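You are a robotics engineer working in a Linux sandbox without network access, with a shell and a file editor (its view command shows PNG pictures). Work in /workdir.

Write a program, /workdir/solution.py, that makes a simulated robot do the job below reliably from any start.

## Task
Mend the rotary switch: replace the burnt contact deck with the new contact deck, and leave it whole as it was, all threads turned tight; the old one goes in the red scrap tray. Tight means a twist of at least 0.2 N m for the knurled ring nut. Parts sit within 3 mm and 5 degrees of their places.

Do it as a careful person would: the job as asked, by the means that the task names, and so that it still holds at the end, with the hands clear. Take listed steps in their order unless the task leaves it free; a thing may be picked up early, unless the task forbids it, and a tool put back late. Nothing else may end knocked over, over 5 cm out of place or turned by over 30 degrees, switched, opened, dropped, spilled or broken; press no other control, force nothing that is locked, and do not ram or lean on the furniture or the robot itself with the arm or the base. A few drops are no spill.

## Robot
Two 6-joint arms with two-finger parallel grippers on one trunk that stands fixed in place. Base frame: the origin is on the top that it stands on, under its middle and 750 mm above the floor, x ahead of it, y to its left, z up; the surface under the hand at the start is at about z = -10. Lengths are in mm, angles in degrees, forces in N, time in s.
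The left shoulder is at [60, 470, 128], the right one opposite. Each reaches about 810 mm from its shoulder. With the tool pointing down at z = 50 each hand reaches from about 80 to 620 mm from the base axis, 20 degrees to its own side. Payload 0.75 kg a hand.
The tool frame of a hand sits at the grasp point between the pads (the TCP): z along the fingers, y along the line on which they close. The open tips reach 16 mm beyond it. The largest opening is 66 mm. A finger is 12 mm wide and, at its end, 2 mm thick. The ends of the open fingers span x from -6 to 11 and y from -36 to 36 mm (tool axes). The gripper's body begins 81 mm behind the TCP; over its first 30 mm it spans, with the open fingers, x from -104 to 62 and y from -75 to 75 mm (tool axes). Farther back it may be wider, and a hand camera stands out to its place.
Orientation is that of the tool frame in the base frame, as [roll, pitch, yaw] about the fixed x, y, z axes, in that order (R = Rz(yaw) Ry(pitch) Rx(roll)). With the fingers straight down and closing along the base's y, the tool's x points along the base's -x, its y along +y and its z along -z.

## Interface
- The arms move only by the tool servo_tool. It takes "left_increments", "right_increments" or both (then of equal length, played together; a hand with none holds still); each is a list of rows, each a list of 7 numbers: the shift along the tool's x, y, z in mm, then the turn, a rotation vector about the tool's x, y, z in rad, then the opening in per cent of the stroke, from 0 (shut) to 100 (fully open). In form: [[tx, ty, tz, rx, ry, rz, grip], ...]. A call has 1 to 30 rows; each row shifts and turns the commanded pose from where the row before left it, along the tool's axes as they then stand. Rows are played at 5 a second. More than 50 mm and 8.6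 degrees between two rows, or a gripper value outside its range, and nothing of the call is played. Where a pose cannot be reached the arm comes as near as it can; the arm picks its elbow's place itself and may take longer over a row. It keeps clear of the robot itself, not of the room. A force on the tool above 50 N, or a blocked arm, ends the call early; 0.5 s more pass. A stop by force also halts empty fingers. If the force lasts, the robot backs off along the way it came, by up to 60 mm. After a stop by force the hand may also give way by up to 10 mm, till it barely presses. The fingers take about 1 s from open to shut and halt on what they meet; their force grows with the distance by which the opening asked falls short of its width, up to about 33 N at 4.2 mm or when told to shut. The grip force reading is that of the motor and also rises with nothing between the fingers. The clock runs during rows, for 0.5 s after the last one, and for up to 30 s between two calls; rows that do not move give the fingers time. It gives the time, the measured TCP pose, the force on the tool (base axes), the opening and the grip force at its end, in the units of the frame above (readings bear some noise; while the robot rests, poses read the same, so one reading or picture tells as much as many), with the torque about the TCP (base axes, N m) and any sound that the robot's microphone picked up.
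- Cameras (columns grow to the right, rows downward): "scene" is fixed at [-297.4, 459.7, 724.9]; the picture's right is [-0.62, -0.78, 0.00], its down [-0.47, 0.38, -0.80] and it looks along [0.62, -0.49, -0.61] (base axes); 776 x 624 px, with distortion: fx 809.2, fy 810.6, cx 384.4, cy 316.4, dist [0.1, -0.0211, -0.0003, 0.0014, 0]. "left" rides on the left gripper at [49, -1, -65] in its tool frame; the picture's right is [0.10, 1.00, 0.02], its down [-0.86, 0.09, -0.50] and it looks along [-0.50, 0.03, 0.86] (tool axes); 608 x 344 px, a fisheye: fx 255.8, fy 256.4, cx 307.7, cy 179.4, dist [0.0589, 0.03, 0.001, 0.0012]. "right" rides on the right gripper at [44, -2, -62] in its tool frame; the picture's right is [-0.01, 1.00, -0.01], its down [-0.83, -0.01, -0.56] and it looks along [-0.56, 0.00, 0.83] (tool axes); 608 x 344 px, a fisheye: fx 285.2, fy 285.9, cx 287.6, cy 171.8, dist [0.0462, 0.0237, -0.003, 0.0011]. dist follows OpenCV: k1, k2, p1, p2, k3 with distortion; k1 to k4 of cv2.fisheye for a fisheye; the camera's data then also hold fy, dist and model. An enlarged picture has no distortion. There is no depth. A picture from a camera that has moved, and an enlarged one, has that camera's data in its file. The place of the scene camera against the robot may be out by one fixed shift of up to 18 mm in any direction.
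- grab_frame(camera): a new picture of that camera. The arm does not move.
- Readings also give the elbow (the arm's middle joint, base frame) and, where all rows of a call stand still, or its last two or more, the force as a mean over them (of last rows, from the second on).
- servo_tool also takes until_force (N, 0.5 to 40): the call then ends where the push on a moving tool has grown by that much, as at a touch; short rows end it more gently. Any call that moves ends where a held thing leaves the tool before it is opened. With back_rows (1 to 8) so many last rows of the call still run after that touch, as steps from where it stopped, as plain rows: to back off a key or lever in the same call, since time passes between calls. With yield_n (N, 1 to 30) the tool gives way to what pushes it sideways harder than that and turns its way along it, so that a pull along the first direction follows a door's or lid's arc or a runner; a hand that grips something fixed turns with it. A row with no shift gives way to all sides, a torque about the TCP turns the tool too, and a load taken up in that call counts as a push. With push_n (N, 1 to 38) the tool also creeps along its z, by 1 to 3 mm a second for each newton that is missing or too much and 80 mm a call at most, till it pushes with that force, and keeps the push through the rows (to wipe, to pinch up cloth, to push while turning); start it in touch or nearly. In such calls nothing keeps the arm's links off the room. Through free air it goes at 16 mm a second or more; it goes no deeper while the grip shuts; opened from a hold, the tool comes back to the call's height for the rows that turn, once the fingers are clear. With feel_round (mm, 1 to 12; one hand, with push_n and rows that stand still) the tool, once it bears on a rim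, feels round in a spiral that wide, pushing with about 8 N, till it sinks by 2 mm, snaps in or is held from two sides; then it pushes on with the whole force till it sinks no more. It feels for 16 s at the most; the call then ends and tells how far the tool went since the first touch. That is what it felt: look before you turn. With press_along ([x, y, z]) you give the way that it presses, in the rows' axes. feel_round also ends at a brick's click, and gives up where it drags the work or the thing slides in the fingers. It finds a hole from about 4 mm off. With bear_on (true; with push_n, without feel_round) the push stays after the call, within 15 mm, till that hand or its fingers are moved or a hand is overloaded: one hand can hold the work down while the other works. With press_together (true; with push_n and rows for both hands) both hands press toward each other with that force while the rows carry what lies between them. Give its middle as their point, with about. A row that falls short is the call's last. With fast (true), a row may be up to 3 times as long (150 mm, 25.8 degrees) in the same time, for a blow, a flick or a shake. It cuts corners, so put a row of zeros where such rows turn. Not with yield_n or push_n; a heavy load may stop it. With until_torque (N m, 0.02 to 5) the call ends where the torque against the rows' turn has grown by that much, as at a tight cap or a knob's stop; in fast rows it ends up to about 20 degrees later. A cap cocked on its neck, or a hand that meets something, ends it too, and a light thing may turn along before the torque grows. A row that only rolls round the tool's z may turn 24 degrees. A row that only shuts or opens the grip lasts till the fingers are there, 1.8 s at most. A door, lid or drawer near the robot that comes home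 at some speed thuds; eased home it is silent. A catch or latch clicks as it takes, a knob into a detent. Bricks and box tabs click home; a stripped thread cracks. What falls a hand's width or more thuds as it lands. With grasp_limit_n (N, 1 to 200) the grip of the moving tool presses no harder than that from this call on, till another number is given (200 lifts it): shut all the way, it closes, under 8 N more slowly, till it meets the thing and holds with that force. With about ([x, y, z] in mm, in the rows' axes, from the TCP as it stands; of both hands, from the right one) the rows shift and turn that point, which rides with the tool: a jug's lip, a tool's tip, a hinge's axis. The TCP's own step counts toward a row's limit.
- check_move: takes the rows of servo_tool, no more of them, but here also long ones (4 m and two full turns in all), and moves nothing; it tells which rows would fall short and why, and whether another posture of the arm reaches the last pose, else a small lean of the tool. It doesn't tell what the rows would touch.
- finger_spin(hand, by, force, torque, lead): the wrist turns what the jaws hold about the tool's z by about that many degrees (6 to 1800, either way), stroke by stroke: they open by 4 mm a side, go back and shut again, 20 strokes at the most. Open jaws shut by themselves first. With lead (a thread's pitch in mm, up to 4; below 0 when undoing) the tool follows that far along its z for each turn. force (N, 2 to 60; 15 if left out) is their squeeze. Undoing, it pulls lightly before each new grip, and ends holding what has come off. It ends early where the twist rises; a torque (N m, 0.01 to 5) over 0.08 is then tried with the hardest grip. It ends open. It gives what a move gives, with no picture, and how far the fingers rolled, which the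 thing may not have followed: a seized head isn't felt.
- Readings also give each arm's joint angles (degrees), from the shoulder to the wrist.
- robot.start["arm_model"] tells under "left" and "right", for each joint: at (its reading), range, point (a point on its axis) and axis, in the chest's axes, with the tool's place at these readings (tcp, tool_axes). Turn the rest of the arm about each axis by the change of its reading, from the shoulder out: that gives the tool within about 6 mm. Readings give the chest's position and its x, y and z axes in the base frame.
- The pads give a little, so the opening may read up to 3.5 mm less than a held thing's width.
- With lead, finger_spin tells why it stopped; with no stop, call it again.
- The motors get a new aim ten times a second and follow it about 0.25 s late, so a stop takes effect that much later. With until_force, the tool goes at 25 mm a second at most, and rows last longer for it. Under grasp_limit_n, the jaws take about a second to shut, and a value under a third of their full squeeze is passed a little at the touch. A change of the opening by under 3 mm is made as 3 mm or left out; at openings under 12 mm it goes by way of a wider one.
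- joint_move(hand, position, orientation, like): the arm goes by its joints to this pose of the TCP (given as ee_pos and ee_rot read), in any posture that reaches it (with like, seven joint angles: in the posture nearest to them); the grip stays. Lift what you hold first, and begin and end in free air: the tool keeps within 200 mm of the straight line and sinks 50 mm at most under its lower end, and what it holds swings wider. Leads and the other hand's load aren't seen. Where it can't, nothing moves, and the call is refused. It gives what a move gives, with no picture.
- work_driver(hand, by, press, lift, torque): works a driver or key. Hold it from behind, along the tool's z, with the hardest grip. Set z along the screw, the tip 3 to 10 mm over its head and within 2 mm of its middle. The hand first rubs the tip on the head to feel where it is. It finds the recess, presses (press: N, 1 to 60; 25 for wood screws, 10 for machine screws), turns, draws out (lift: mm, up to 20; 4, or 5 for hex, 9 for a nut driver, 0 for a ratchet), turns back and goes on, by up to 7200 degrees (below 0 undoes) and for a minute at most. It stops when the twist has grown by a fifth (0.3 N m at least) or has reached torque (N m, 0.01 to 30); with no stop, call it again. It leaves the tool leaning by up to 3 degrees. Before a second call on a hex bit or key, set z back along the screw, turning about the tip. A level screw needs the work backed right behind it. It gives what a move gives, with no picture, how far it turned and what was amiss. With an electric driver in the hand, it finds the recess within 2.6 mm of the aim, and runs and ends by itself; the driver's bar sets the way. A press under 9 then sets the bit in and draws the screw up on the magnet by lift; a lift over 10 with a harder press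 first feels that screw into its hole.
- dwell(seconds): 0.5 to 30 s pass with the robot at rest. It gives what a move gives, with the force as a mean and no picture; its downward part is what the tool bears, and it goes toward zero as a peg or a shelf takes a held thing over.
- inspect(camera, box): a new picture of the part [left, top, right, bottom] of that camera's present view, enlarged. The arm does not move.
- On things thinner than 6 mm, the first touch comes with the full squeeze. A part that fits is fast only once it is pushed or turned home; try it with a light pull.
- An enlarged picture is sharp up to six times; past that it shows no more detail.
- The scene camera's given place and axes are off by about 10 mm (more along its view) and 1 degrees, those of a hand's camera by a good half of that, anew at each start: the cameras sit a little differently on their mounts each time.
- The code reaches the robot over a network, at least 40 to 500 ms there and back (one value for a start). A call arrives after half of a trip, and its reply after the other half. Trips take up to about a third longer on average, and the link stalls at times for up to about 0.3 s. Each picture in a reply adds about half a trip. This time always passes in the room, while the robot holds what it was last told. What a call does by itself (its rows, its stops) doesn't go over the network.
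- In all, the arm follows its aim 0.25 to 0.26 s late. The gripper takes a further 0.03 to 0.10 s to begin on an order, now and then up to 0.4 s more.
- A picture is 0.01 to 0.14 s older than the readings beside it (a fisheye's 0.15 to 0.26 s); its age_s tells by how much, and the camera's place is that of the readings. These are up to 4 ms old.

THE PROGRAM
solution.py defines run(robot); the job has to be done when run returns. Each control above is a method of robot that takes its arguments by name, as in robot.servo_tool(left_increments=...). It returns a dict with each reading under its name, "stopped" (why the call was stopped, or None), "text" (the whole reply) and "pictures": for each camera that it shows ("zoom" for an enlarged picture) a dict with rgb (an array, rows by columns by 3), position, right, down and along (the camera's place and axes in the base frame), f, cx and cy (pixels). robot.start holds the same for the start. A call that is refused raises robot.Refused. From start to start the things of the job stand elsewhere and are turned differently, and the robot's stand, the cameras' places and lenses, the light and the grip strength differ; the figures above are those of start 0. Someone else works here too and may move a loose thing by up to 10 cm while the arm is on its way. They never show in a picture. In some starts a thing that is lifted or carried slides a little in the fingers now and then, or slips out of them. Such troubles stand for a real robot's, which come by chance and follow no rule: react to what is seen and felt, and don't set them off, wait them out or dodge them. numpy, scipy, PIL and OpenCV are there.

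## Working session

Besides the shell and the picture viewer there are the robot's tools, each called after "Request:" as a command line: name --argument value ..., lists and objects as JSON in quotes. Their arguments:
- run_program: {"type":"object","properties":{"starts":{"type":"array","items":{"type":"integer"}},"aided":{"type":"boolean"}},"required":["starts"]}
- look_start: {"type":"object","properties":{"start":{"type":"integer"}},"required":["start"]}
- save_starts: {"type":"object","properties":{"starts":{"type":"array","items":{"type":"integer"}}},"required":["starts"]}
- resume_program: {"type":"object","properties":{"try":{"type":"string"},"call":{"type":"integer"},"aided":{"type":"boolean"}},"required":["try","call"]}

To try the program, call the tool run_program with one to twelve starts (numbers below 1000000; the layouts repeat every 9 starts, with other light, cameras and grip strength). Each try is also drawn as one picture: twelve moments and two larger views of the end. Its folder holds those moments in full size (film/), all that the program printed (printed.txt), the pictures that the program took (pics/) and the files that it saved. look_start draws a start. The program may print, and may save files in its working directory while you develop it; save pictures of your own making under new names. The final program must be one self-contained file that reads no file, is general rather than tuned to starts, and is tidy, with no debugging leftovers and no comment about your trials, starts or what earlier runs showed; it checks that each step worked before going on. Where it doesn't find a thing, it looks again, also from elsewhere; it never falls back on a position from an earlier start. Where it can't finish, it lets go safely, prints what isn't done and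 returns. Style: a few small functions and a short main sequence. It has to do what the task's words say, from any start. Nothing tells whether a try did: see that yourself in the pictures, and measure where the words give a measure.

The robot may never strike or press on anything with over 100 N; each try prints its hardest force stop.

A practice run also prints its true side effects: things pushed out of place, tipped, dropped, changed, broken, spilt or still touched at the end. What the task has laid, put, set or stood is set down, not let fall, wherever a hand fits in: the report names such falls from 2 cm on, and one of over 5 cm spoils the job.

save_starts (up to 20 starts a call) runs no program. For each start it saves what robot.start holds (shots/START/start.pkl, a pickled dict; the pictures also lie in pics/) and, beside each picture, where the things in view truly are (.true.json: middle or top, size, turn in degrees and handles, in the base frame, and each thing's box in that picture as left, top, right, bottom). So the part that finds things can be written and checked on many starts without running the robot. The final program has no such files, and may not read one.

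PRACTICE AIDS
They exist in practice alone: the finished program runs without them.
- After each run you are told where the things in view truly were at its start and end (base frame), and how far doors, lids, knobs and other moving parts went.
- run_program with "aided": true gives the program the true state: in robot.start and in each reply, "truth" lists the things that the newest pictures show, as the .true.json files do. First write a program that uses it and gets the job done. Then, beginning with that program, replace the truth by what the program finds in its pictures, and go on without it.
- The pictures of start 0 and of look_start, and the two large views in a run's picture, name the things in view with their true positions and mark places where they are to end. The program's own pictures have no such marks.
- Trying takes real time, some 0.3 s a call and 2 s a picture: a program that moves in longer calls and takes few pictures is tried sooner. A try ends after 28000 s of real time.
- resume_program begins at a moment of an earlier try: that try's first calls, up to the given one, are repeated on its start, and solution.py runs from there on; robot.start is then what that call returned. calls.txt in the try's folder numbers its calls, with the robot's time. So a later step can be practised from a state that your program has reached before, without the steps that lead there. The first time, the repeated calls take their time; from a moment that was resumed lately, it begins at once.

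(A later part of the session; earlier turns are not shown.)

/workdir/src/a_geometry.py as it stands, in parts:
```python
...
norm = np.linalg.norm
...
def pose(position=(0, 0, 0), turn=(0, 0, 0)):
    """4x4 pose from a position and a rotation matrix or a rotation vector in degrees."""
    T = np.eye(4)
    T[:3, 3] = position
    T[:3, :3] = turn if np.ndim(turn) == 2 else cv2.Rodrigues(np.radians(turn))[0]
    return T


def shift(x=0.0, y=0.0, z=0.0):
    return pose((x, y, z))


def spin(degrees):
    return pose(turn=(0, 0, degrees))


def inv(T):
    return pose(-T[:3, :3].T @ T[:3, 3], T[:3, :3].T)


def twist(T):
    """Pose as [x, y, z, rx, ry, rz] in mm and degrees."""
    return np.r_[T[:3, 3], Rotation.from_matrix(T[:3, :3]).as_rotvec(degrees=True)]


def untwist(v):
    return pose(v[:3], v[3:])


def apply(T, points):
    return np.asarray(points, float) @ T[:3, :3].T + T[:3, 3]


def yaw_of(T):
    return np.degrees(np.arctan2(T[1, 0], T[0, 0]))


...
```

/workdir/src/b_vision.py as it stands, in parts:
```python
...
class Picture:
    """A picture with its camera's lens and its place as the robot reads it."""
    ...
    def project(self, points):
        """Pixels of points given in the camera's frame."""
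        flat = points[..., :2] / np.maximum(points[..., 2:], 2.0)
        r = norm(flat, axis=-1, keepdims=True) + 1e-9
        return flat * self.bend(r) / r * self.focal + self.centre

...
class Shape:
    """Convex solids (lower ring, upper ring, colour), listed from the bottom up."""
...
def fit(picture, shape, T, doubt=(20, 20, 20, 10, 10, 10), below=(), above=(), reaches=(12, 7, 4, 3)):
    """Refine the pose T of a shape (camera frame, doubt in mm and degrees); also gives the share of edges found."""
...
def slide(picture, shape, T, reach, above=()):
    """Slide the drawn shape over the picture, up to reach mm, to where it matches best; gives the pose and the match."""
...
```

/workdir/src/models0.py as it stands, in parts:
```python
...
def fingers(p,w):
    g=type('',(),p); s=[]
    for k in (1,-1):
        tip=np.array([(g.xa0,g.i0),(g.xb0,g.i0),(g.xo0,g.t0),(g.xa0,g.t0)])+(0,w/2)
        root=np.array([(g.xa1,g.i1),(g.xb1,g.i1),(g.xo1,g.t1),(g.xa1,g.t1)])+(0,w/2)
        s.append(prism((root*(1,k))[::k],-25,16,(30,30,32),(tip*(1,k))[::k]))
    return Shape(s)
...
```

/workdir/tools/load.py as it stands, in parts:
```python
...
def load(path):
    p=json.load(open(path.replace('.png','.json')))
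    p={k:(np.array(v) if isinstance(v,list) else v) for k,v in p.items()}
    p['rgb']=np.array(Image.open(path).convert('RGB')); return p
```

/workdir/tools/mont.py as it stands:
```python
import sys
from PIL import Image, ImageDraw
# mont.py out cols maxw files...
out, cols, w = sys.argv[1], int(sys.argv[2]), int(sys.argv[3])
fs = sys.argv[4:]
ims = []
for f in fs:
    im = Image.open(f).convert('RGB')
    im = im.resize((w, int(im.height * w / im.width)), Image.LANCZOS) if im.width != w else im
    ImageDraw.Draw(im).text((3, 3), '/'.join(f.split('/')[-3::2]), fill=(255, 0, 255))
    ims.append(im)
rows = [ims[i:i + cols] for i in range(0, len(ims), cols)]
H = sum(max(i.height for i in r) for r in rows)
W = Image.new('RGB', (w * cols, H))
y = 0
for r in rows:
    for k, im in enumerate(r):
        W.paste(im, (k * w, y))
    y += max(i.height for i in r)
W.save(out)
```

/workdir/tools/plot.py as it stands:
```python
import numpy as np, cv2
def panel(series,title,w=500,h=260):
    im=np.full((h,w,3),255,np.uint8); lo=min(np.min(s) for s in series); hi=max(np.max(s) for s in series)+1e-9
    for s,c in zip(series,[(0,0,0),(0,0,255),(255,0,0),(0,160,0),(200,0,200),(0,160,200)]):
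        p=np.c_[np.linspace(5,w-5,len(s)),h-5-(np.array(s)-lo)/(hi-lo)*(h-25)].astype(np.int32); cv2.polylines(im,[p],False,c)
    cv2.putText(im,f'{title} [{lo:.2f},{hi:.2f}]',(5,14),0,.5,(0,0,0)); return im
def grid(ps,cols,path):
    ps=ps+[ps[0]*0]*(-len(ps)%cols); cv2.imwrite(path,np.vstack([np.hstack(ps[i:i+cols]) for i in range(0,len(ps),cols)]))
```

View /tmp/a.png

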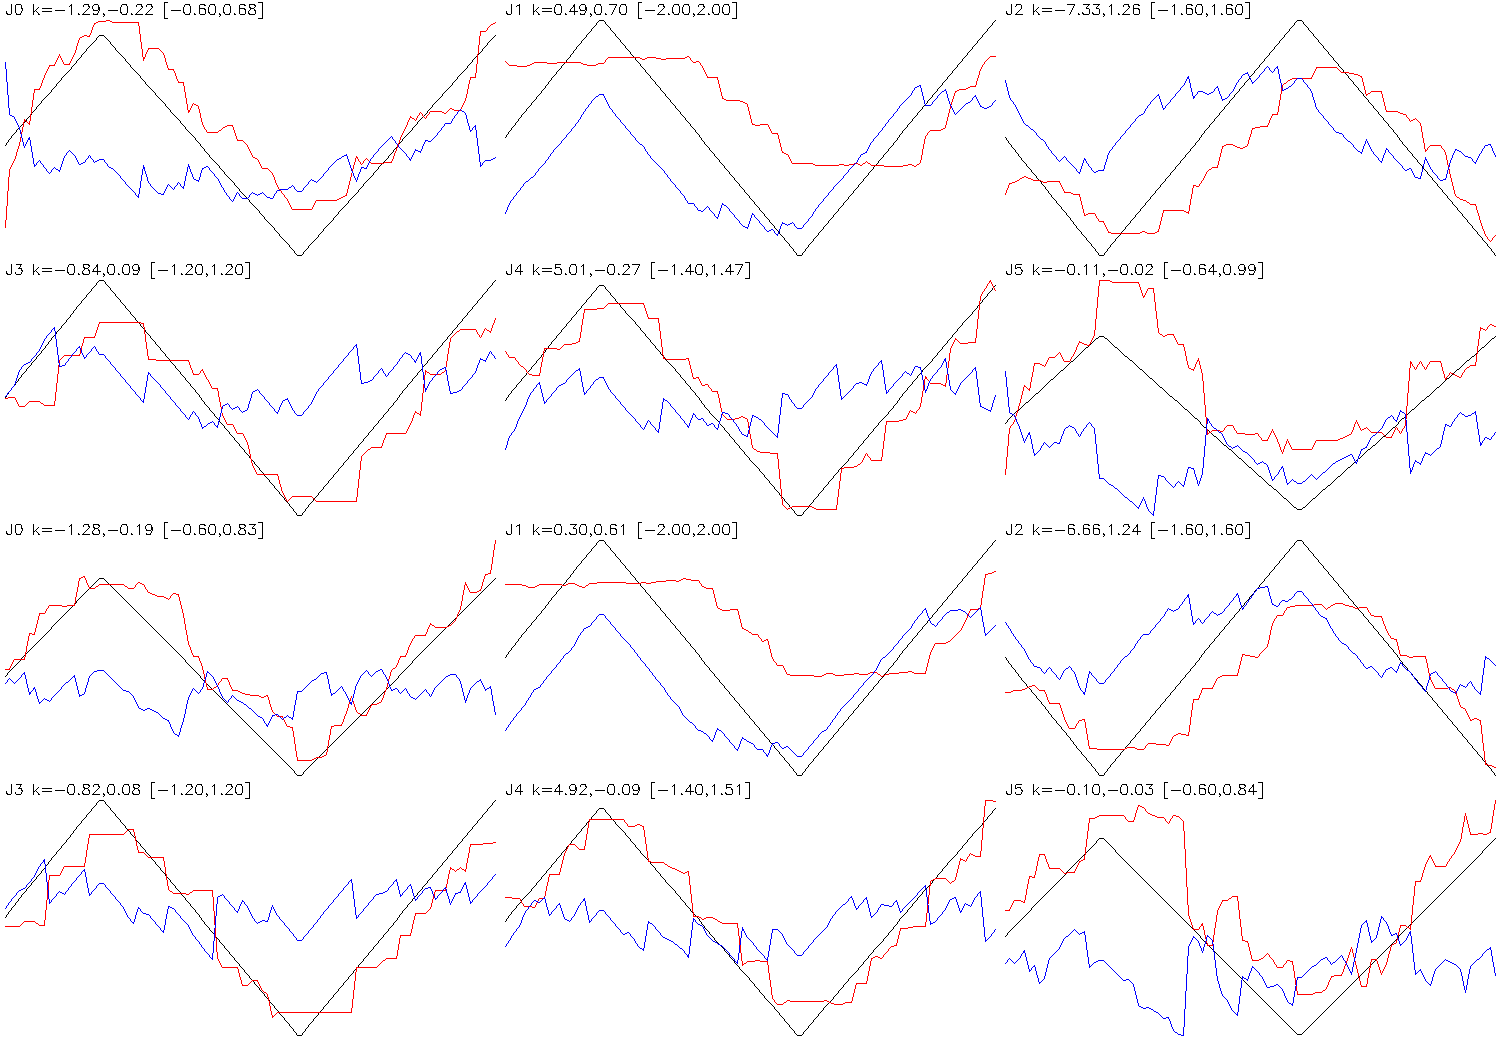

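```bash
cd /workdir
cat > src/c_parts.py <<'EOF'
from b_vision import *


# ---------------------------------------------------------------- the parts, in mm for a 54 mm scale plate
# A part's origin is under its middle; y runs the way the knob points, and the guide pins stand at -y.

GREY, BLACK, BEIGE, YELLOW, LABEL = (150, 152, 160), (25, 25, 27), (200, 195, 160), (225, 190, 30), (235, 220, 100)
RED, WHITE, COPPER, SLATE, STEEL = (190, 45, 45), (225, 225, 225), (215, 135, 85), (85, 80, 70), (170, 170, 175)
SOOT, OCHRE = (70, 55, 42), (130, 100, 20)
PINS = ((-15.87, -15.87), (15.87, -15.87))


def rect(x0, x1, y0, y1):
    x0, x1 = sorted((x0, x1))
    return np.array([(x0, y0), (x1, y0), (x1, y1), (x0, y1)], float)


def block(x, y):
    return rect(-x, x, -y, y)


def disc(radius, middle=(0, 0), n=32):
    angles = np.arange(n) * 2 * np.pi / n
    return np.c_[np.cos(angles), np.sin(angles)] * radius * (1 + (np.pi / n) ** 2 / 3) + middle


def mirrored(*half):
    return np.r_[half, np.array(half)[::-1] * (-1, 1)]


def prism(outline, z0, z1, colour, top=None):
    level = np.ones(len(outline))
    return np.c_[outline, z0 * level], np.c_[outline if top is None else top, z1 * level], colour


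def paint(outline, z, colour):
    return prism(outline, z, z, colour)


def body_solids():
    return [prism(block(60.67, 46.69), 0, 5.91, GREY), paint(rect(-32.72, 32.72, -43.95, -26.84), 7.62, LABEL),
            prism(block(37.31, 23.36), 8.2, 9.82, BLACK), prism(block(22.3, 22.3), 9.82, 19.04, BLACK),
            prism(block(22.28, 22.28), 19.04, 48.63, BEIGE)]


def burnt_solids():
    return [prism(block(22.28, 22.28), 0, 14.8, SOOT)]


def deck_solids():
    solids = [prism(block(22.28, 22.28), 0, 14.4, BEIGE),
              paint(mirrored((19.03, -11.6), (20.53, -10.1), (20.53, 13.7), (19.03, 15.2)), 15, SLATE),
              paint(disc(9.43), 15, WHITE), paint(disc(6.22), 15, SLATE)]
    for k in (-1, 1):
        solids += [paint(rect(k * 9.81, k * 20.55, y, y + 5), 15, COPPER) for y in (-9.39, 7.15)]
        solids.append(paint(rect(k * 10.18, k * 13.46, -8.57, 11.24), 15, WHITE))
    return solids + [paint(disc(2.45, pin, 16), 14.4, SLATE) for pin in PINS]


def plate_solids():
    return [prism(block(27, 27), 0, 7.89, YELLOW)] + [paint(disc(2.41, pin, 16), 7.89, OCHRE) for pin in PINS]


def nut_solids():
    return [prism(disc(13.63), 0, 10.1, STEEL)]


def knob_solids():
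    return [prism(disc(10.14), 0, 12.5, RED),
            prism(mirrored((3.6, -21.3), (6.22, -18.64), (6.22, 13.29), (1.67, 22.97)), 12.5, 25.96, RED),
            paint(rect(-1.11, 1.11, -2.97, 21.68), 26.65, WHITE)]


def finger_shape(width, z0=-45.0, z1=16.0):
    """Both fingers between two depths, in the tool's frame."""
    tip = np.array([(-2.6, -0.08), (7.6, -0.08), (7.6, 1.28), (-2.6, 1.28)])
    flare = (np.array([(-17.5, 4.13), (21.3, 4.13), (15.5, 20.1), (-17.5, 20.1)]) - tip) / 41
    near, far = (tip + flare * (16 - z) + (0, width / 2) for z in (z0, z1))
    return Shape([prism((near * (1, k))[::k], z0, z1, (30, 30, 32), (far * (1, k))[::k]) for k in (1, -1)])


def placed(solids, scale, z=0.0):
    return [((lower + (0, 0, z)) * scale, (upper + (0, 0, z)) * scale, colour) for lower, upper, colour in solids]
EOF
cat > src/d_arm.py <<'EOF'
from c_parts import *


# ---------------------------------------------------------------- one arm

DOWN = pose(turn=(0, 180, 0))
MOVING_JOINTS = [0, 1, 3, 4, 5, 6]


def hanging(position, yaw=0.0, lean=0.0):
    """The tool with its fingers down, leant about the line on which they close."""
    return shift(*position) @ spin(yaw) @ DOWN @ pose(turn=(0, lean, 0))


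class Arm:
    """An arm, with what is known of how its readings and its camera's mount are off."""

    def __init__(self, robot, side):
        self.robot, self.side = robot, side
        model, chest = robot.start["arm_model"][side], np.array(robot.start["chest position"])
        self.zero = np.array(model["at"])[MOVING_JOINTS]
        self.pivots = np.array(model["point"])[MOVING_JOINTS] + chest
        self.axes = np.array(model["axis"])[MOVING_JOINTS]
        self.rest = pose(model["tcp"] + chest, Rotation.from_matrix(np.transpose(model["tool_axes"])).as_matrix())
        self.note(robot.start)
        self.command, self.grip = self.reading, 100.0
        self.wide = Picture(robot.start["pictures"][side])
        self.mount = inv(self.reading) @ self.wide.place
        self.skew, self.offset = np.eye(3), np.zeros(3)
        self.drag = np.array([0.15, 1.0, 0.6, 0.3, 0.35, 0.1])
        self.sag = np.array([0.0, -0.25, -0.15, 0.0, 0.0, 0.0])

    def note(self, reply):
        def value(name):
            return np.array(reply[f"{self.side}_{name}"], float)

        self.reading = pose(value("ee_pos"), Rotation.from_euler("xyz", value("ee_rot"), degrees=True).as_matrix())
        self.joints, self.width = value("joint angles")[MOVING_JOINTS], float(value("grip_width"))
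        self.force, self.torque = value("force"), value("wrist_torque")
        return reply

    @property
    def tool(self):
        """Where the tool truly is."""
        return pose(self.reading[:3, 3] + self.offset, self.skew @ self.reading[:3, :3])

    @property
    def camera(self):
        return self.tool @ self.mount

    def anchor(self, camera):
        """Take in that the camera was seen to stand at this pose."""
        tool = camera @ inv(self.mount)
        self.offset, self.skew = tool[:3, 3] - self.reading[:3, 3], tool[:3, :3] @ self.reading[:3, :3].T

    def as_read(self, T):
        return pose(T[:3, 3] - self.offset, self.skew.T @ T[:3, :3])

    def forward(self, joints):
        T = np.eye(4)
        for pivot, axis, angle in zip(self.pivots, self.axes, joints - self.zero):
            T = T @ pose(pivot, axis * angle) @ pose(-pivot)
        return T @ self.rest

    def jacobian(self):
        """The tool's twist for one degree of each joint."""
        back = inv(self.forward(self.joints))
        return np.array([twist(back @ self.forward(self.joints + 0.01 * j)) for j in np.eye(6)]).T / 0.01

    def play(self, poses, **options):
        """Command these poses, one row each."""
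        for first in range(0, len(poses), 30):
            rows = []
            for T in poses[first:first + 30]:
                step = twist(inv(self.command) @ T)
                rows.append([*step[:3].tolist(), *np.radians(step[3:]).tolist(), float(self.grip)])
                self.command = T
            reply = self.note(self.robot.servo_tool(**{f"{self.side}_increments": rows}, **options))
            if reply["stopped"]:
                self.command = self.reading
                return reply["stopped"]
        return None

    def line(self, goal, stride=25.0, swing=7.0):
        """Poses from the present command to a goal, in steps of at most stride mm and swing degrees."""
        way = twist(inv(self.command) @ goal)
        count = int(np.ceil(max(norm(way[:3]) / stride, norm(way[3:]) / swing, 0.1)))
        return [self.command @ untwist(way * (i + 1) / count) for i in range(count)]

    def go(self, T, stride=25.0, **options):
        return self.play(self.line(self.as_read(T), stride), **options)

    def set_opening(self, mm):
        self.grip = float(np.clip(mm / 0.66, 0, 100))
        self.play([self.command])

    def reach(self, T, stride=8.0, tries=8, within=0.8):
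        goal = self.as_read(T)
        extra = np.zeros(6)
        for attempt in range(tries):
            J = self.jacobian()
            miss = twist(inv(self.reading) @ goal)
            if norm(miss * (1, 1, 0.6, 0.6, 0.6, 0.6)) < within:
                break
            error = np.linalg.solve(J, miss)
            way = np.sign(error) * (np.abs(error) > 0.08)
            extra = np.where(extra * way > 0, extra, 0) + (attempt > 0) * way * np.clip(0.5 * np.abs(error), 0.06, 0.3)
            self.play(self.line(goal @ untwist(J @ (self.sag + 0.85 * self.drag * way + extra)), stride))
        print('reach', attempt, twist(inv(self.reading) @ goal).round(2))

    def look(self, wide=False):
        """A picture from the hand at rest: the whole view, or its middle enlarged."""
        self.note(self.robot.dwell(seconds=0.5))
        if wide:
            return Picture(self.robot.grab_frame(camera=self.side)["pictures"][self.side])
        middle, height = int(self.wide.project(apply(inv(self.mount), (0, 0, 30)))[0]), int(self.wide.size[1])
        box = [middle - height // 2, 0, middle + height // 2, int(0.75 * height)]
        return Picture(self.robot.inspect(camera=self.side, box=box)["pictures"]["zoom"])

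    def calibrate(self):
        """Find where the camera sits on the hand from how it sees the fingers."""
        picture = self.look()
        tips, knuckles = finger_shape(self.width, -14), finger_shape(self.width, -45, -14)
        fits = []
        for depth in (-15, -10, -5, 0, 5, 10, 15):
            T = shift(z=depth) @ inv(self.mount)
            T, _ = slide(picture, tips, T, 15, [(knuckles, T)])
            for reaches in ((16, 10), (6, 4, 3)):
                T, share = fit(picture, tips, T, (10, 10, 10, 0.003, 0.003, 0.003), above=[(knuckles, T)], reaches=reaches)
            fits.append((share, depth, T))
        share, _, T = max(fits)
        print('mount', share, (inv(T) - self.mount)[:3, 3])
        self.mount = inv(T)
EOF
cat > src/dev1.py <<'EOF'
from d_arm import *
import pickle, os
from scipy.optimize import least_squares
np.set_printoptions(precision=2,suppress=True,linewidth=200)
class Log:
    def __init__(s,r): s.r=r; s.start=r.start; s.Refused=r.Refused; s.n=0; s.loud=True
    def __getattr__(s,name):
        def call(**k):
            r=getattr(s.r,name)(**k); s.n+=1
            if s.loud and 'time' in r and name!='dwell':
                a='right' if 'right_increments' in k or k.get('hand')=='right' else 'left'
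                extra=[l for l in r['text'].split('\n') if not l.startswith(('left','right','chest','time'))]
                print(f"  #{s.n} {name[:5]} t{r['time']}",r[a+'_ee_pos'],r[a+'_ee_rot'],'F',r[a+'_force'],'Mz',r[a+'_wrist_torque'][2],'w',r[a+'_grip_width'],r[a+'_grip_force'],*extra)
            return r
        return call
SEAT=dict(burnt=48.63,deck=48.63,plate=63.6,nut=72.3,knob=82.82)
SOL=dict(burnt=burnt_solids,deck=deck_solids,plate=plate_solids,nut=nut_solids,knob=knob_solids)
def stack(names,s): return Shape(placed(body_solids(),s)+sum([placed(SOL[n](),s,SEAT[n]) for n in names],[]))
def sight(a,sh,S,rough=False,above=(),tag=None):
    pic=a.look(); T=inv(a.camera)@S; ab=[*above,(finger_shape(a.width),inv(a.mount))]
    if rough: T,m=slide(pic,sh,T,30,ab)
    T,q=fit(pic,sh,T,above=ab,reaches=(20,12,7,4,3) if rough else (10,6,4,3))
    if tag: pickle.dump(dict(pic=pic,T=T,mount=a.mount,w=a.width),open(tag+'.pkl','wb'))
    return T,q
def save(name,a,**k):
    d={x:getattr(a,x) for x in 'command grip wide mount skew offset zero pivots axes rest'.split()}
    pickle.dump((d,k),open(name+'.state','wb')); print('SAVED',name,a.robot.n)
def restore(robot,path,side='left'):
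    d,k=pickle.load(open(path,'rb')); a=Arm.__new__(Arm); a.robot=robot; a.side=side; a.__dict__.update(d); a.note(robot.start)
    a.drag = np.array([0.15, 1.0, 0.6, 0.3, 0.35, 0.1]); a.sag = np.array([0.0, -0.25, -0.15, 0.0, 0.0, 0.0])
    return a,k
EOF
cat > solution.py <<'EOF'
import sys; sys.path.insert(0,'/workdir/src')
from dev1 import *
def run(robot):
    robot=Log(robot); a=Arm(robot,'left'); b=Arm(robot,'right')
    b.go(hanging([260,-300,260]))
    th=[t for t in robot.start['truth'] if t['name']=='scale plate'][0]
    S=pose([*th['centre'][:2],-6],[0,0,th['yaw']]); s=.993
    a.go(hanging([220,200,260],0,20)); a.set_opening(36); a.calibrate()
    def at(z,yaw=90): return S@hanging([0,0,z],yaw)
    def see(names,rough=False,**k):
        T,q=sight(a,stack(names,s),S,rough,**k); old=a.tool; a.anchor(S@inv(T)); print('see',round(q,2),twist(inv(old)@a.tool),'tool',twist(inv(at(0))@a.tool))
    a.go(at(160)); see(['burnt','plate','nut','knob'],True)
    a.reach(at(135)); see(['burnt','plate','nut','knob'],tag='k0')
    a.reach(at(113.5)); a.set_opening(0); a.play([a.command]*2); see(['burnt','plate','nut','knob'],tag='k1')
    for z in (120,127,134,141,150): a.go(at(z),5)
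    a.look()
    park=[215,230]
    a.go(hanging([*park,140])); a.reach(hanging([*park,45]),15); a.look()
    for z in (30,26,24,22,20): a.go(hanging([*park,z-5]),3)
    a.set_opening(36); a.go(hanging([*park,70]),10); a.look(); a.go(hanging([*park,150])); a.go(at(140))
    see(['burnt','plate','nut'],True,tag='n0'); a.set_opening(42); a.go(at(130,0)); see(['burnt','plate','nut'],tag='n1')
    a.reach(at(110,0)); see(['burnt','plate','nut'],tag='n2')
    a.reach(at(89.5,0));  see(['burnt','plate','nut'],tag='n3')
    save('nut',a,S=S,s=s)
    r=a.note(robot.finger_spin(hand='left',by=-1800,force=20,lead=-1.5)); a.look()
EOF
```

```text
(no output)
```

Request:
run_program --starts '[1]' --aided true

```text
start 1: the program ran to its end; ended at 139 s after 70 calls; force stops 0; side effects: wr plate is still touched; wr nut is still touched; picture: runs/008_start1/film.png
truly, at the start (base frame, mm): new contact deck middle [185.0, -53.0, 2.0], turned -48.0 degrees; scale plate middle [296.0, 90.0, 61.0], turned -84.0 degrees; knurled ring nut middle [296.0, 90.0, 72.0], turned -5.0 degrees; pointer knob middle [297.0, 90.0, 90.0], turned -84.0 degrees; burnt contact deck middle [296.0, 90.0, 50.0], turned -84.0 degrees; red scrap tray top [277.0, -198.0, -2.0], turned -100.0 degrees; red scrap tray middle [277.0, -198.0, 6.0], turned -100.0 degrees; switch leaflet middle [552.0, 61.0, 122.0], turned -89.0 degrees
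truly, at the end (base frame, mm): new contact deck middle [185.0, -53.0, 2.0], turned -48.0 degrees; scale plate middle [295.0, 90.0, 62.0], turned -84.0 degrees; knurled ring nut middle [296.0, 90.0, 72.0], turned 141.0 degrees; pointer knob middle [217.0, 228.0, 7.0], turned -91.0 degrees; burnt contact deck middle [296.0, 90.0, 50.0], turned -84.0 degrees; red scrap tray top [277.0, -198.0, -2.0], turned -100.0 degrees; switch leaflet middle [552.0, 61.0, 122.0], turned -89.0 degrees; red scrap tray middle [277.0, -198.0, 6.0], turned -100.0 degrees
-176.1] F [0.0, 0.4, -8.8] Mz 0.05 w 35.7 0.0
  #42 servo t48.5 [211.7, 227.7, 146.3] [-177.5, -1.9, -176.1] F [0.3, -0.5, -8.7] Mz -0.03 w 35.7 0.0
  #43 servo t50.6 [293.2, 89.1, 138.4] [-176.5, -1.6, -170.2] F [-7.9, 13.0, -4.8] Mz -0.07 w 35.7 0.1
see 0.92 [ 0.22 -0.19  0.02 -0.03 -0.21 -0.18] tool [  -1.06    1.43 -140.97    0.43   -0.49    0.12]
  #46 servo t53.3 [294.1, 87.5, 138.1] [-176.8, -1.7, -169.7] F [-8.3, 13.3, -4.0] Mz 0.01 w 41.8 0.1
  #47 servo t56.6 [294.2, 85.6, 132.7] [-178.3, 3.7, 100.2] F [0.9, -1.9, 4.5] Mz 0.0 w 41.8 0.0
see 0.85 [ 1.56  1.23  0.2  -0.46 -0.61 -0.06] tool [  -2.53    0.55 -135.27    0.15   -1.67   89.86]
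  #50 servo t59.7 [292.8, 84.4, 108.7] [-177.5, 2.9, 99.9] F [2.1, -2.4, 4.6] Mz -0.01 w 41.8 0.1
  #51 servo t60.6 [292.3, 87.2, 105.3] [-177.5, 1.8, 99.9] F [-7.5, 14.4, -2.6] Mz 0.02 w 41.8 0.0
  #52 servo t61.8 [293.2, 83.9, 105.5] [-177.5, 2.7, 100.0] F [3.2, -3.7, -2.1] Mz -0.03 w 41.8 0.2
  #53 servo t62.7 [292.0, 85.7, 105.9] [-177.3, 2.2, 99.9] F [-0.3, -0.8, -7.3] Mz 0.09 w 41.8 0.1
  #54 servo t63.6 [292.9, 84.7, 106.8] [-177.6, 2.7, 99.9] F [4.0, -4.5, -4.6] Mz -0.07 w 41.8 0.0
  #55 servo t64.8 [292.1, 85.4, 107.0] [-177.4, 2.4, 100.2] F [0.9, -0.8, -1.9] Mz -0.04 w 41.8 0.0
reach 6 [-0.55 -0.48 -0.39 -0.03 -0.14  0.28]
see 0.8 [0.05 0.13 0.04 0.09 0.04 0.29] tool [  -0.54    0.62 -109.52   -0.05    0.23   90.01]
  #58 servo t67.9 [292.4, 84.4, 87.5] [-177.6, 2.9, 100.4] F [1.6, -2.5, 5.6] Mz 0.04 w 41.8 0.2
  #59 servo t68.8 [292.6, 84.3, 87.0] [-177.5, 2.6, 100.4] F [-8.6, 13.6, -2.1] Mz 0.08 w 41.8 0.1
  #60 servo t69.9 [291.9, 85.4, 85.8] [-177.4, 2.3, 100.1] F [8.5, -12.0, -0.2] Mz 0.02 w 41.8 0.0
  #61 servo t70.8 [293.0, 85.1, 85.8] [-177.6, 2.5, 100.1] F [2.2, -3.5, -3.7] Mz -0.11 w 41.8 0.0
  #62 servo t71.8 [293.0, 84.4, 87.5] [-177.7, 2.8, 100.4] F [5.5, -7.8, -3.7] Mz -0.06 w 41.8 0.1
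  #63 servo t72.9 [290.8, 84.6, 87.5] [-177.3, 2.5, 100.2] F [-3.0, 3.9, -3.3] Mz 0.0 w 41.8 0.1
  #64 servo t73.9 [292.6, 85.2, 87.0] [-177.7, 2.6, 100.1] F [4.4, -8.7, 3.4] Mz 0.01 w 41.8 0.1
  #65 servo t74.8 [291.2, 85.4, 86.0] [-177.4, 2.5, 100.2] F [-3.6, 3.6, -3.2] Mz -0.02 w 41.8 0.1
reach 7 [-0.78  0.25 -0.95 -0.12 -0.08 -0.01]
see 0.79 [ 0.17 -0.11 -0.15  0.09 -0.01  0.15] tool [  0.56   0.89 -88.68   0.11   0.22  90.16]
SAVED nut 67
  #68 finge t137.7 [299.5, 87.9, 85.9] [176.4, -1.3, -60.6] F [3.3, -1.2, 0.2] Mz -0.19 w 40.3 17.4 fingers rolled: -146.0 strokes: 3 stopped: the grip shut on nothing
```

```bash
cd /workdir; head -52 runs/008_start1/printed.txt | cut -c1-130; ls runs/008_start1/pics | grep png | tr '\n' ' '; python3 tools/mont.py /tmp/a.png 4 480 $(ls runs/008_start1/pics/*zoom.png | sed -n '3,8p;11,12p')
```

```text
  #1 servo t1.9 [264.0, -297.1, 259.2] [180.0, 0.0, -179.9] F [8.5, 7.7, 4.1] Mz -0.06 w 66.1 0.0
  #2 servo t3.6 [223.2, 196.2, 255.5] [179.8, -19.9, 179.8] F [7.6, -10.5, 3.7] Mz 0.07 w 66.1 0.0
  #3 servo t4.9 [221.6, 197.8, 255.8] [179.6, -20.3, 179.9] F [4.5, -7.5, 0.1] Mz 0.11 w 36.0 0.0
mount 0.9440559440559441 [-7.42  6.16  7.87]
  #6 servo t8.7 [295.1, 95.1, 155.5] [180.0, -0.4, -174.3] F [-7.9, 12.9, -3.8] Mz -0.03 w 36.0 0.1
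see 0.84 [-4.38  3.11  2.75 -3.2  -1.7   3.76] tool [  -4.71    7.09 -158.95   -3.3    -1.7     3.96]
  #9 servo t11.6 [291.5, 86.0, 132.7] [-176.8, -1.6, -170.6] F [4.2, -7.5, 4.6] Mz -0.07 w 36.0 0.1
  #10 servo t12.5 [292.1, 86.2, 132.2] [-176.7, -1.9, -170.3] F [-2.8, 3.4, 0.9] Mz -0.11 w 36.0 0.0
reach 2 [ 0.09  0.31  0.44 -0.16 -0.09 -0.01]
see 0.94 [ 0.75  0.3   0.64  0.07 -0.23  0.27] tool [   0.63    0.02 -134.81    0.24   -0.14    0.27]
  #13 servo t15.4 [292.2, 85.4, 111.1] [-176.9, -2.0, -170.2] F [1.2, -2.4, 5.8] Mz -0.07 w 36.0 0.0
  #14 servo t16.4 [292.7, 86.5, 110.7] [-177.1, -1.9, -170.0] F [3.3, -6.9, 2.9] Mz 0.02 w 36.0 0.1
reach 2 [ 0.02 -0.27 -0.17  0.15  0.15  0.03]
  #15 servo t17.7 [293.0, 86.4, 110.8] [-177.0, -1.9, -170.0] F [3.4, -7.4, 3.9] Mz -0.01 w 11.9 33.0
  #16 servo t18.8 [293.0, 86.4, 110.8] [-177.0, -1.9, -170.0] F [4.0, -8.7, 3.3] Mz 0.04 w 11.9 33.4
see 0.91 [-0.13 -0.03 -0.17 -0.08  0.16  0.11] tool [  -0.42    0.1  -113.49   -0.13    0.01    0.09]
  #19 servo t21.5 [292.9, 86.7, 112.7] [-177.3, -2.1, -170.0] F [-3.8, 6.6, -6.0] Mz -0.02 w 11.9 33.3 heard: pop
  #20 servo t22.6 [293.0, 86.5, 114.9] [-177.5, -2.1, -170.0] F [-3.2, 2.8, -8.6] Mz 0.0 w 11.9 33.4
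  #21 servo t23.7 [293.1, 86.6, 119.7] [-177.8, -2.3, -170.1] F [-0.5, 0.1, -8.9] Mz -0.04 w 11.9 33.1
  #22 servo t24.8 [292.6, 87.2, 124.2] [-178.3, -2.5, -170.1] F [-0.9, 0.4, -8.7] Mz -0.03 w 11.9 32.7
  #23 servo t25.9 [292.8, 86.7, 132.5] [-178.3, -2.5, -170.1] F [-0.2, 0.1, -8.2] Mz -0.01 w 11.9 32.6
  #26 servo t29.6 [211.7, 223.8, 142.1] [-177.0, -1.6, -175.8] F [6.2, -9.1, 3.7] Mz 0.01 w 11.9 32.8
  #27 servo t31.8 [212.6, 223.2, 51.0] [-176.0, -1.3, -175.9] F [1.1, -3.0, 6.7] Mz -0.08 w 11.9 32.8
  #28 servo t32.7 [210.9, 227.8, 46.8] [-176.9, -1.4, -176.1] F [1.3, -2.8, 2.2] Mz 0.06 w 11.9 32.8
  #29 servo t33.8 [212.4, 224.5, 50.3] [-176.5, -1.5, -175.8] F [-2.9, 3.7, -5.5] Mz -0.1 w 11.9 33.3
  #30 servo t34.7 [211.1, 226.1, 48.1] [-176.6, -1.5, -176.0] F [4.7, -7.1, 2.0] Mz 0.05 w 11.9 33.2
reach 4 [-0.5   0.12 -0.13 -0.09  0.06 -0.1 ]
  #33 servo t38.4 [213.3, 224.0, 34.4] [-175.9, -0.9, -176.0] F [0.8, -2.4, 6.3] Mz 0.01 w 11.9 33.1
  #34 servo t39.5 [213.6, 223.5, 29.7] [-175.9, -0.9, -175.9] F [1.7, -2.1, 5.6] Mz -0.05 w 11.9 33.8
  #35 servo t40.4 [213.8, 223.2, 27.9] [-176.0, -0.9, -176.0] F [0.4, -2.5, 6.0] Mz -0.02 w 11.9 32.8
  #36 servo t41.3 [213.8, 223.7, 26.2] [-176.0, -0.9, -176.0] F [0.3, -2.2, 6.9] Mz -0.07 w 11.9 33.4
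  #37 servo t42.2 [213.8, 223.5, 26.0] [-175.9, -0.8, -176.0] F [0.9, -1.5, 18.7] Mz -0.1 w 11.9 33.2
  #38 servo t43.5 [214.0, 223.5, 23.5] [-176.0, -0.9, -175.9] F [1.1, -1.5, 5.1] Mz -0.06 w 35.7 0.1
  #39 servo t45.4 [210.9, 228.1, 66.8] [-177.5, -1.9, -176.1] F [0.0, 0.4, -8.8] Mz 0.05 w 35.7 0.0
  #42 servo t48.5 [211.7, 227.7, 146.3] [-177.5, -1.9, -176.1] F [0.3, -0.5, -8.7] Mz -0.03 w 35.7 0.0
  #43 servo t50.6 [293.2, 89.1, 138.4] [-176.5, -1.6, -170.2] F [-7.9, 13.0, -4.8] Mz -0.07 w 35.7 0.1
see 0.92 [ 0.22 -0.19  0.02 -0.03 -0.21 -0.18] tool [  -1.06    1.43 -140.97    0.43   -0.49    0.12]
  #46 servo t53.3 [294.1, 87.5, 138.1] [-176.8, -1.7, -169.7] F [-8.3, 13.3, -4.0] Mz 0.01 w 41.8 0.1
  #47 servo t56.6 [294.2, 85.6, 132.7] [-178.3, 3.7, 100.2] F [0.9, -1.9, 4.5] Mz 0.0 w 41.8 0.0
see 0.85 [ 1.56  1.23  0.2  -0.46 -0.61 -0.06] tool [  -2.53    0.55 -135.27    0.15   -1.67   89.86]
  #50 servo t59.7 [292.8, 84.4, 108.7] [-177.5, 2.9, 99.9] F [2.1, -2.4, 4.6] Mz -0.01 w 41.8 0.1
  #51 servo t60.6 [292.3, 87.2, 105.3] [-177.5, 1.8, 99.9] F [-7.5, 14.4, -2.6] Mz 0.02 w 41.8 0.0
  #52 servo t61.8 [293.2, 83.9, 105.5] [-177.5, 2.7, 100.0] F [3.2, -3.7, -2.1] Mz -0.03 w 41.8 0.2
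  #53 servo t62.7 [292.0, 85.7, 105.9] [-177.3, 2.2, 99.9] F [-0.3, -0.8, -7.3] Mz 0.09 w 41.8 0.1
  #54 servo t63.6 [292.9, 84.7, 106.8] [-177.6, 2.7, 99.9] F [4.0, -4.5, -4.6] Mz -0.07 w 41.8 0.0
  #55 servo t64.8 [292.1, 85.4, 107.0] [-177.4, 2.4, 100.2] F [0.9, -0.8, -1.9] Mz -0.04 w 41.8 0.0
reach 6 [-0.55 -0.48 -0.39 -0.03 -0.14  0.28]
see 0.8 [0.05 0.13 0.04 0.09 0.04 0.29] tool [  -0.54    0.62 -109.52   -0.05    0.23   90.01]
  #58 servo t67.9 [292.4, 84.4, 87.5] [-177.6, 2.9, 100.4] F [1.6, -2.5, 5.6] Mz 0.04 w 41.8 0.2
  #59 servo t68.8 [292.6, 84.3, 87.0] [-177.5, 2.6, 100.4] F [-8.6, 13.6, -2.1] Mz 0.08 w 41.8 0.1
  #60 servo t69.9 [291.9, 85.4, 85.8] [-177.4, 2.3, 100.1] F [8.5, -12.0, -0.2] Mz 0.02 w 41.8 0.0
  #61 servo t70.8 [293.0, 85.1, 85.8] [-177.6, 2.5, 100.1] F [2.2, -3.5, -3.7] Mz -0.11 w 41.8 0.0
000_left.png 000_right.png 000_scene.png 006_zoom.png 009_zoom.png 014_zoom.png 021_zoom.png 029_zoom.png 038_zoom.png 049_zoom.png 054_zoom.png 059_zoom.png 068_zoom.png 080_zoom.png 084_zoom.png 
```

View /tmp/a.png

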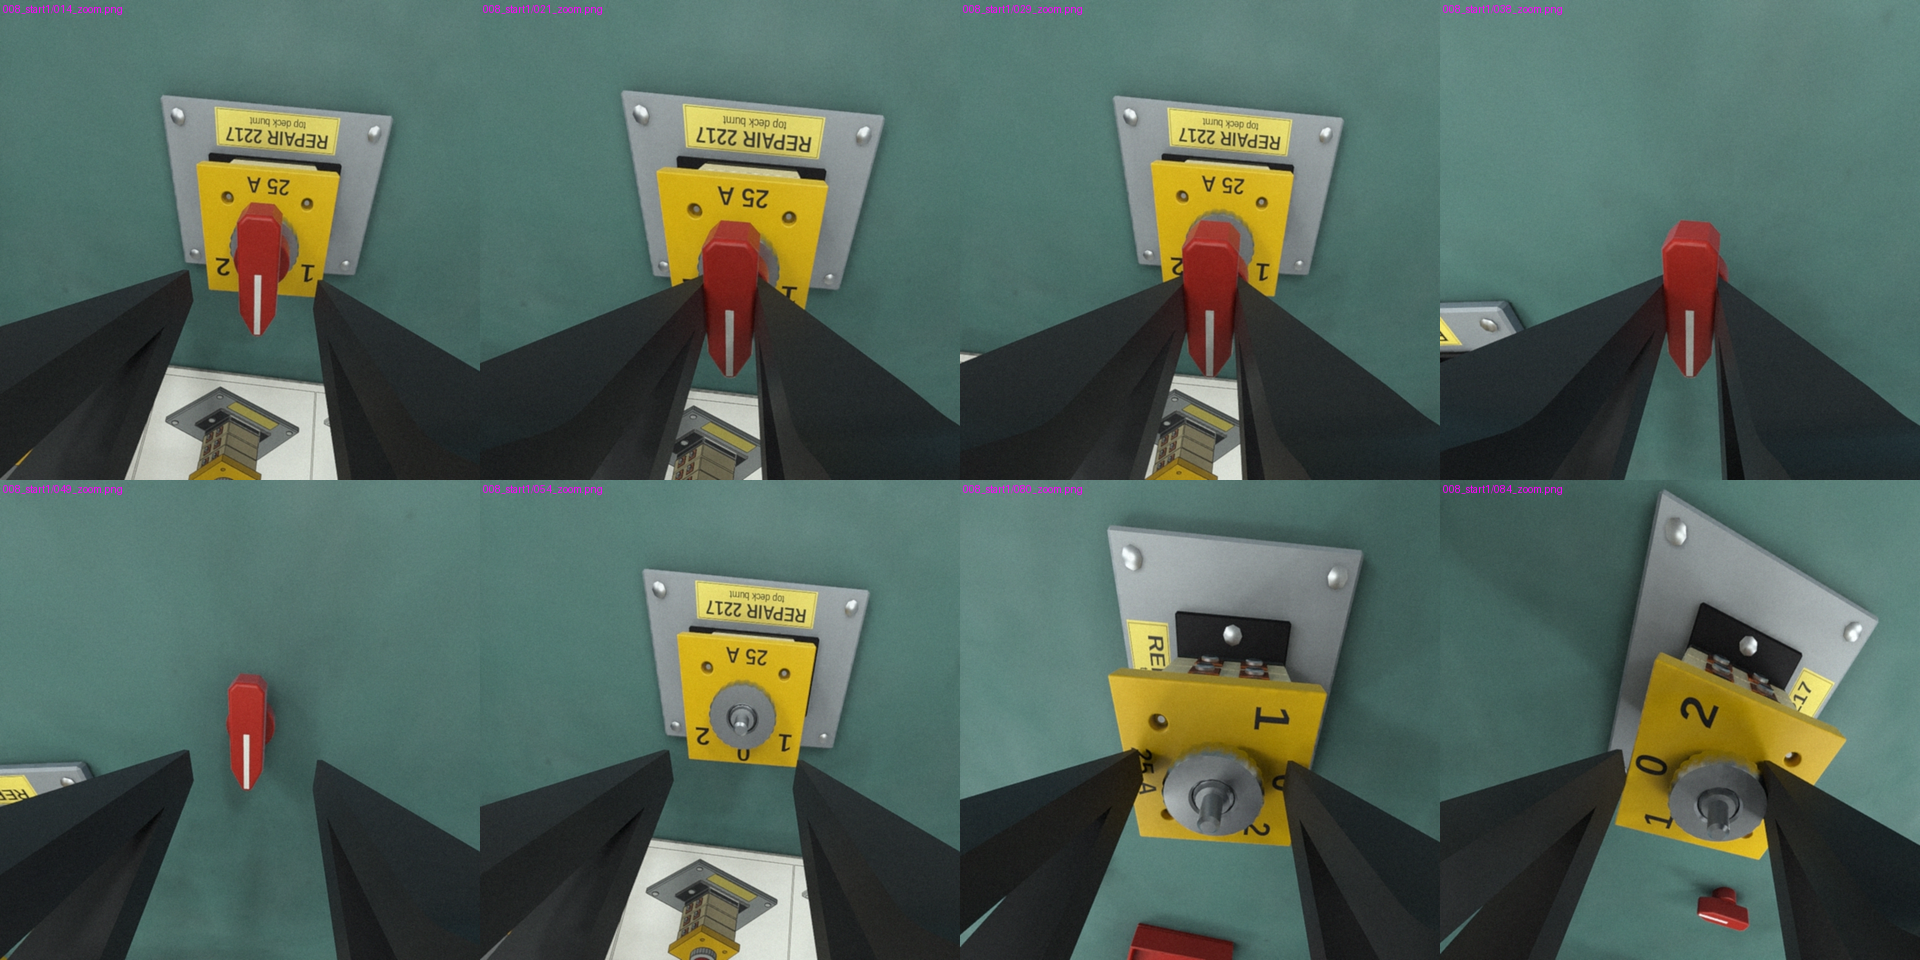

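```bash
cd /workdir
cat > solution.py <<'EOF'
import sys; sys.path.insert(0,'/workdir/src')
from dev1 import *
def run(robot):
    robot=Log(robot); a,k=restore(robot,'/workdir/runs/008_start1/nut.state'); S,s=k['S'],k['s']
    def at(z,yaw=90): return S@hanging([0,0,z],yaw)
    def see(names,rough=False,**k):
        T,q=sight(a,stack(names,s),S,rough,**k); old=a.tool; a.anchor(S@inv(T)); print('see',round(q,2),twist(inv(old)@a.tool),'tool',(inv(S)@a.tool)[:3,3],(inv(S)@a.tool)[:2,2]*57.3)
    def roll(deg):
        n=int(np.ceil(abs(deg)/23)); a.play([a.command@spin(deg*(i+1)/n) for i in range(n)])
    def yaw(): return yaw_of(inv(S)@a.tool@DOWN)
    sg=np.sign(a.jacobian()[5,5]); print(sg,a.joints)
    z=91
    for i in range(9):
        robot.loud=False; a.reach(at(z,yaw()),within=1.0); robot.loud=True
        roll((120*sg-a.joints[5])*sg)
        a.set_opening(0); roll(-240); a.set_opening(40)
        see(['burnt','plate'],tag=f's{i}'); z+=.7
        save(f's{i}',a,S=S,s=s)
EOF
```

```text
(no output)
```

Request:
resume_program --try "008_start1" --call 67 --aided true

```text
start 1: the program ran to its end; ended at 186 s after 76 calls; force stops 0; side effects: none; picture: runs/009_start1/film.png
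truly, at the start (base frame, mm): new contact deck middle [185.0, -53.0, 2.0], turned -48.0 degrees; scale plate middle [296.0, 90.0, 61.0], turned -84.0 degrees; knurled ring nut middle [296.0, 90.0, 72.0], turned -5.0 degrees; pointer knob middle [297.0, 90.0, 90.0], turned -84.0 degrees; burnt contact deck middle [296.0, 90.0, 50.0], turned -84.0 degrees; red scrap tray top [277.0, -198.0, -2.0], turned -100.0 degrees; red scrap tray middle [277.0, -198.0, 6.0], turned -100.0 degrees; switch leaflet middle [552.0, 61.0, 122.0], turned -89.0 degrees
truly, at the end (base frame, mm): new contact deck middle [185.0, -53.0, 2.0], turned -48.0 degrees; scale plate middle [296.0, 90.0, 61.0], turned -84.0 degrees; knurled ring nut middle [295.0, 90.0, 75.0], turned -98.0 degrees; pointer knob middle [217.0, 228.0, 7.0], turned -91.0 degrees; burnt contact deck middle [296.0, 90.0, 50.0], turned -84.0 degrees; red scrap tray top [277.0, -198.0, -2.0], turned -100.0 degrees; switch leaflet middle [552.0, 61.0, 122.0], turned -89.0 degrees; red scrap tray middle [277.0, -198.0, 6.0], turned -100.0 degrees
2.4] F [-2.0, 1.0, -1.1] Mz 0.02 w 26.1 32.7
  #42 servo t136.4 [291.9, 87.0, 90.9] [-179.2, -1.9, -118.6] F [1.7, -1.6, 1.5] Mz -0.1 w 24.6 33.2
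  #43 servo t137.5 [291.7, 86.9, 90.9] [-179.3, -1.9, -118.0] F [1.0, -3.0, 0.7] Mz -0.04 w 39.7 0.1
see 0.85 [ 0.32 -0.26 -0.34  0.01 -0.13  0.03] tool [-0.87  0.86 93.27] [-0.34  0.25]
SAVED s4 45
reach 2 [ 0.27  0.83  0.26 -0.09  0.12  0.1 ]
  #48 servo t144.1 [292.3, 83.0, 95.2] [177.1, 0.6, 3.2] F [-1.2, 5.0, -1.6] Mz 0.04 w 39.7 0.1
  #49 servo t145.4 [295.3, 86.0, 95.3] [177.5, 0.4, 2.6] F [-3.2, 9.4, 0.7] Mz 0.09 w 24.6 32.8
  #50 servo t148.6 [289.7, 83.5, 95.1] [-179.4, -2.7, -118.1] F [0.0, -1.3, 2.8] Mz -0.09 w 24.6 32.8
  #51 servo t149.7 [290.2, 83.0, 95.1] [-179.2, -2.8, -117.9] F [-4.3, 5.3, -1.5] Mz 0.02 w 39.7 0.1
see 0.81 [-0.4   0.18  0.22  0.03  0.23 -0.  ] tool [ 2.43 -0.93 97.24] [ 0.63 -0.35]
SAVED s5 53
reach 5 [-0.1   0.08  0.44  0.09 -0.12 -0.11]
  #59 servo t159.4 [290.1, 86.0, 93.5] [177.9, 0.9, 3.3] F [-2.4, 3.0, -2.0] Mz 0.08 w 39.7 0.1
  #60 servo t160.5 [290.2, 85.9, 93.5] [177.9, 0.8, 2.8] F [-0.8, -1.0, 0.2] Mz 0.04 w 26.4 32.7
  #61 servo t163.6 [292.1, 86.3, 93.5] [-179.5, -2.1, -117.7] F [0.2, 2.8, 0.6] Mz 0.02 w 25.8 32.2
  #62 servo t164.7 [292.0, 86.5, 93.5] [-179.5, -2.1, -117.3] F [0.1, 2.1, -1.1] Mz -0.06 w 40.0 0.1
see 0.86 [ 0.54  0.23 -0.2   0.01 -0.26 -0.02] tool [-0.58  0.71 95.85] [-0.3   0.04]
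SAVED s6 64
reach 0 [ 0.88  0.27 -0.03  0.15  0.26  0.  ]
  #65 servo t169.2 [291.2, 86.7, 93.6] [178.0, 0.9, 3.3] F [-0.9, 1.5, -1.7] Mz -0.01 w 40.0 0.1
  #66 servo t170.3 [290.8, 86.1, 93.7] [177.9, 0.9, 2.6] F [-1.4, 2.6, 0.4] Mz 0.05 w 26.7 33.5
  #67 servo t173.2 [291.2, 86.0, 93.9] [-179.6, -2.3, -118.3] F [-0.7, -0.2, 0.6] Mz 0.0 w 26.7 33.1
  #68 servo t174.3 [291.2, 86.0, 93.9] [-179.6, -2.3, -117.4] F [-0.8, 0.6, 0.0] Mz 0.0 w 39.7 0.0
see 0.86 [-0.11 -0.19  0.15  0.01  0.01  0.03] tool [-0.14  0.07 96.09] [-0.19 -0.17]
SAVED s7 70
reach 0 [ 0.18 -0.02 -0.5   0.25  0.04  0.  ]
  #71 servo t179.0 [290.9, 86.2, 93.9] [177.9, 0.9, 2.7] F [-1.8, 2.3, -1.5] Mz 0.02 w 39.7 0.1
  #72 servo t180.3 [291.0, 86.0, 93.9] [177.8, 0.9, 2.4] F [0.8, -2.6, 0.6] Mz -0.03 w 24.9 32.6
  #73 servo t183.2 [291.2, 85.8, 93.9] [-179.5, -2.3, -118.5] F [-3.1, 4.7, -0.7] Mz -0.01 w 24.9 32.9
  #74 servo t184.3 [291.2, 85.8, 93.9] [-179.5, -2.3, -117.9] F [2.0, -3.0, 0.1] Mz -0.03 w 39.7 0.0
see 0.87 [-0.04 -0.07  0.   -0.06  0.05 -0.06] tool [ 0.07  0.13 96.09] [-0.14 -0.19]
SAVED s8 76
```

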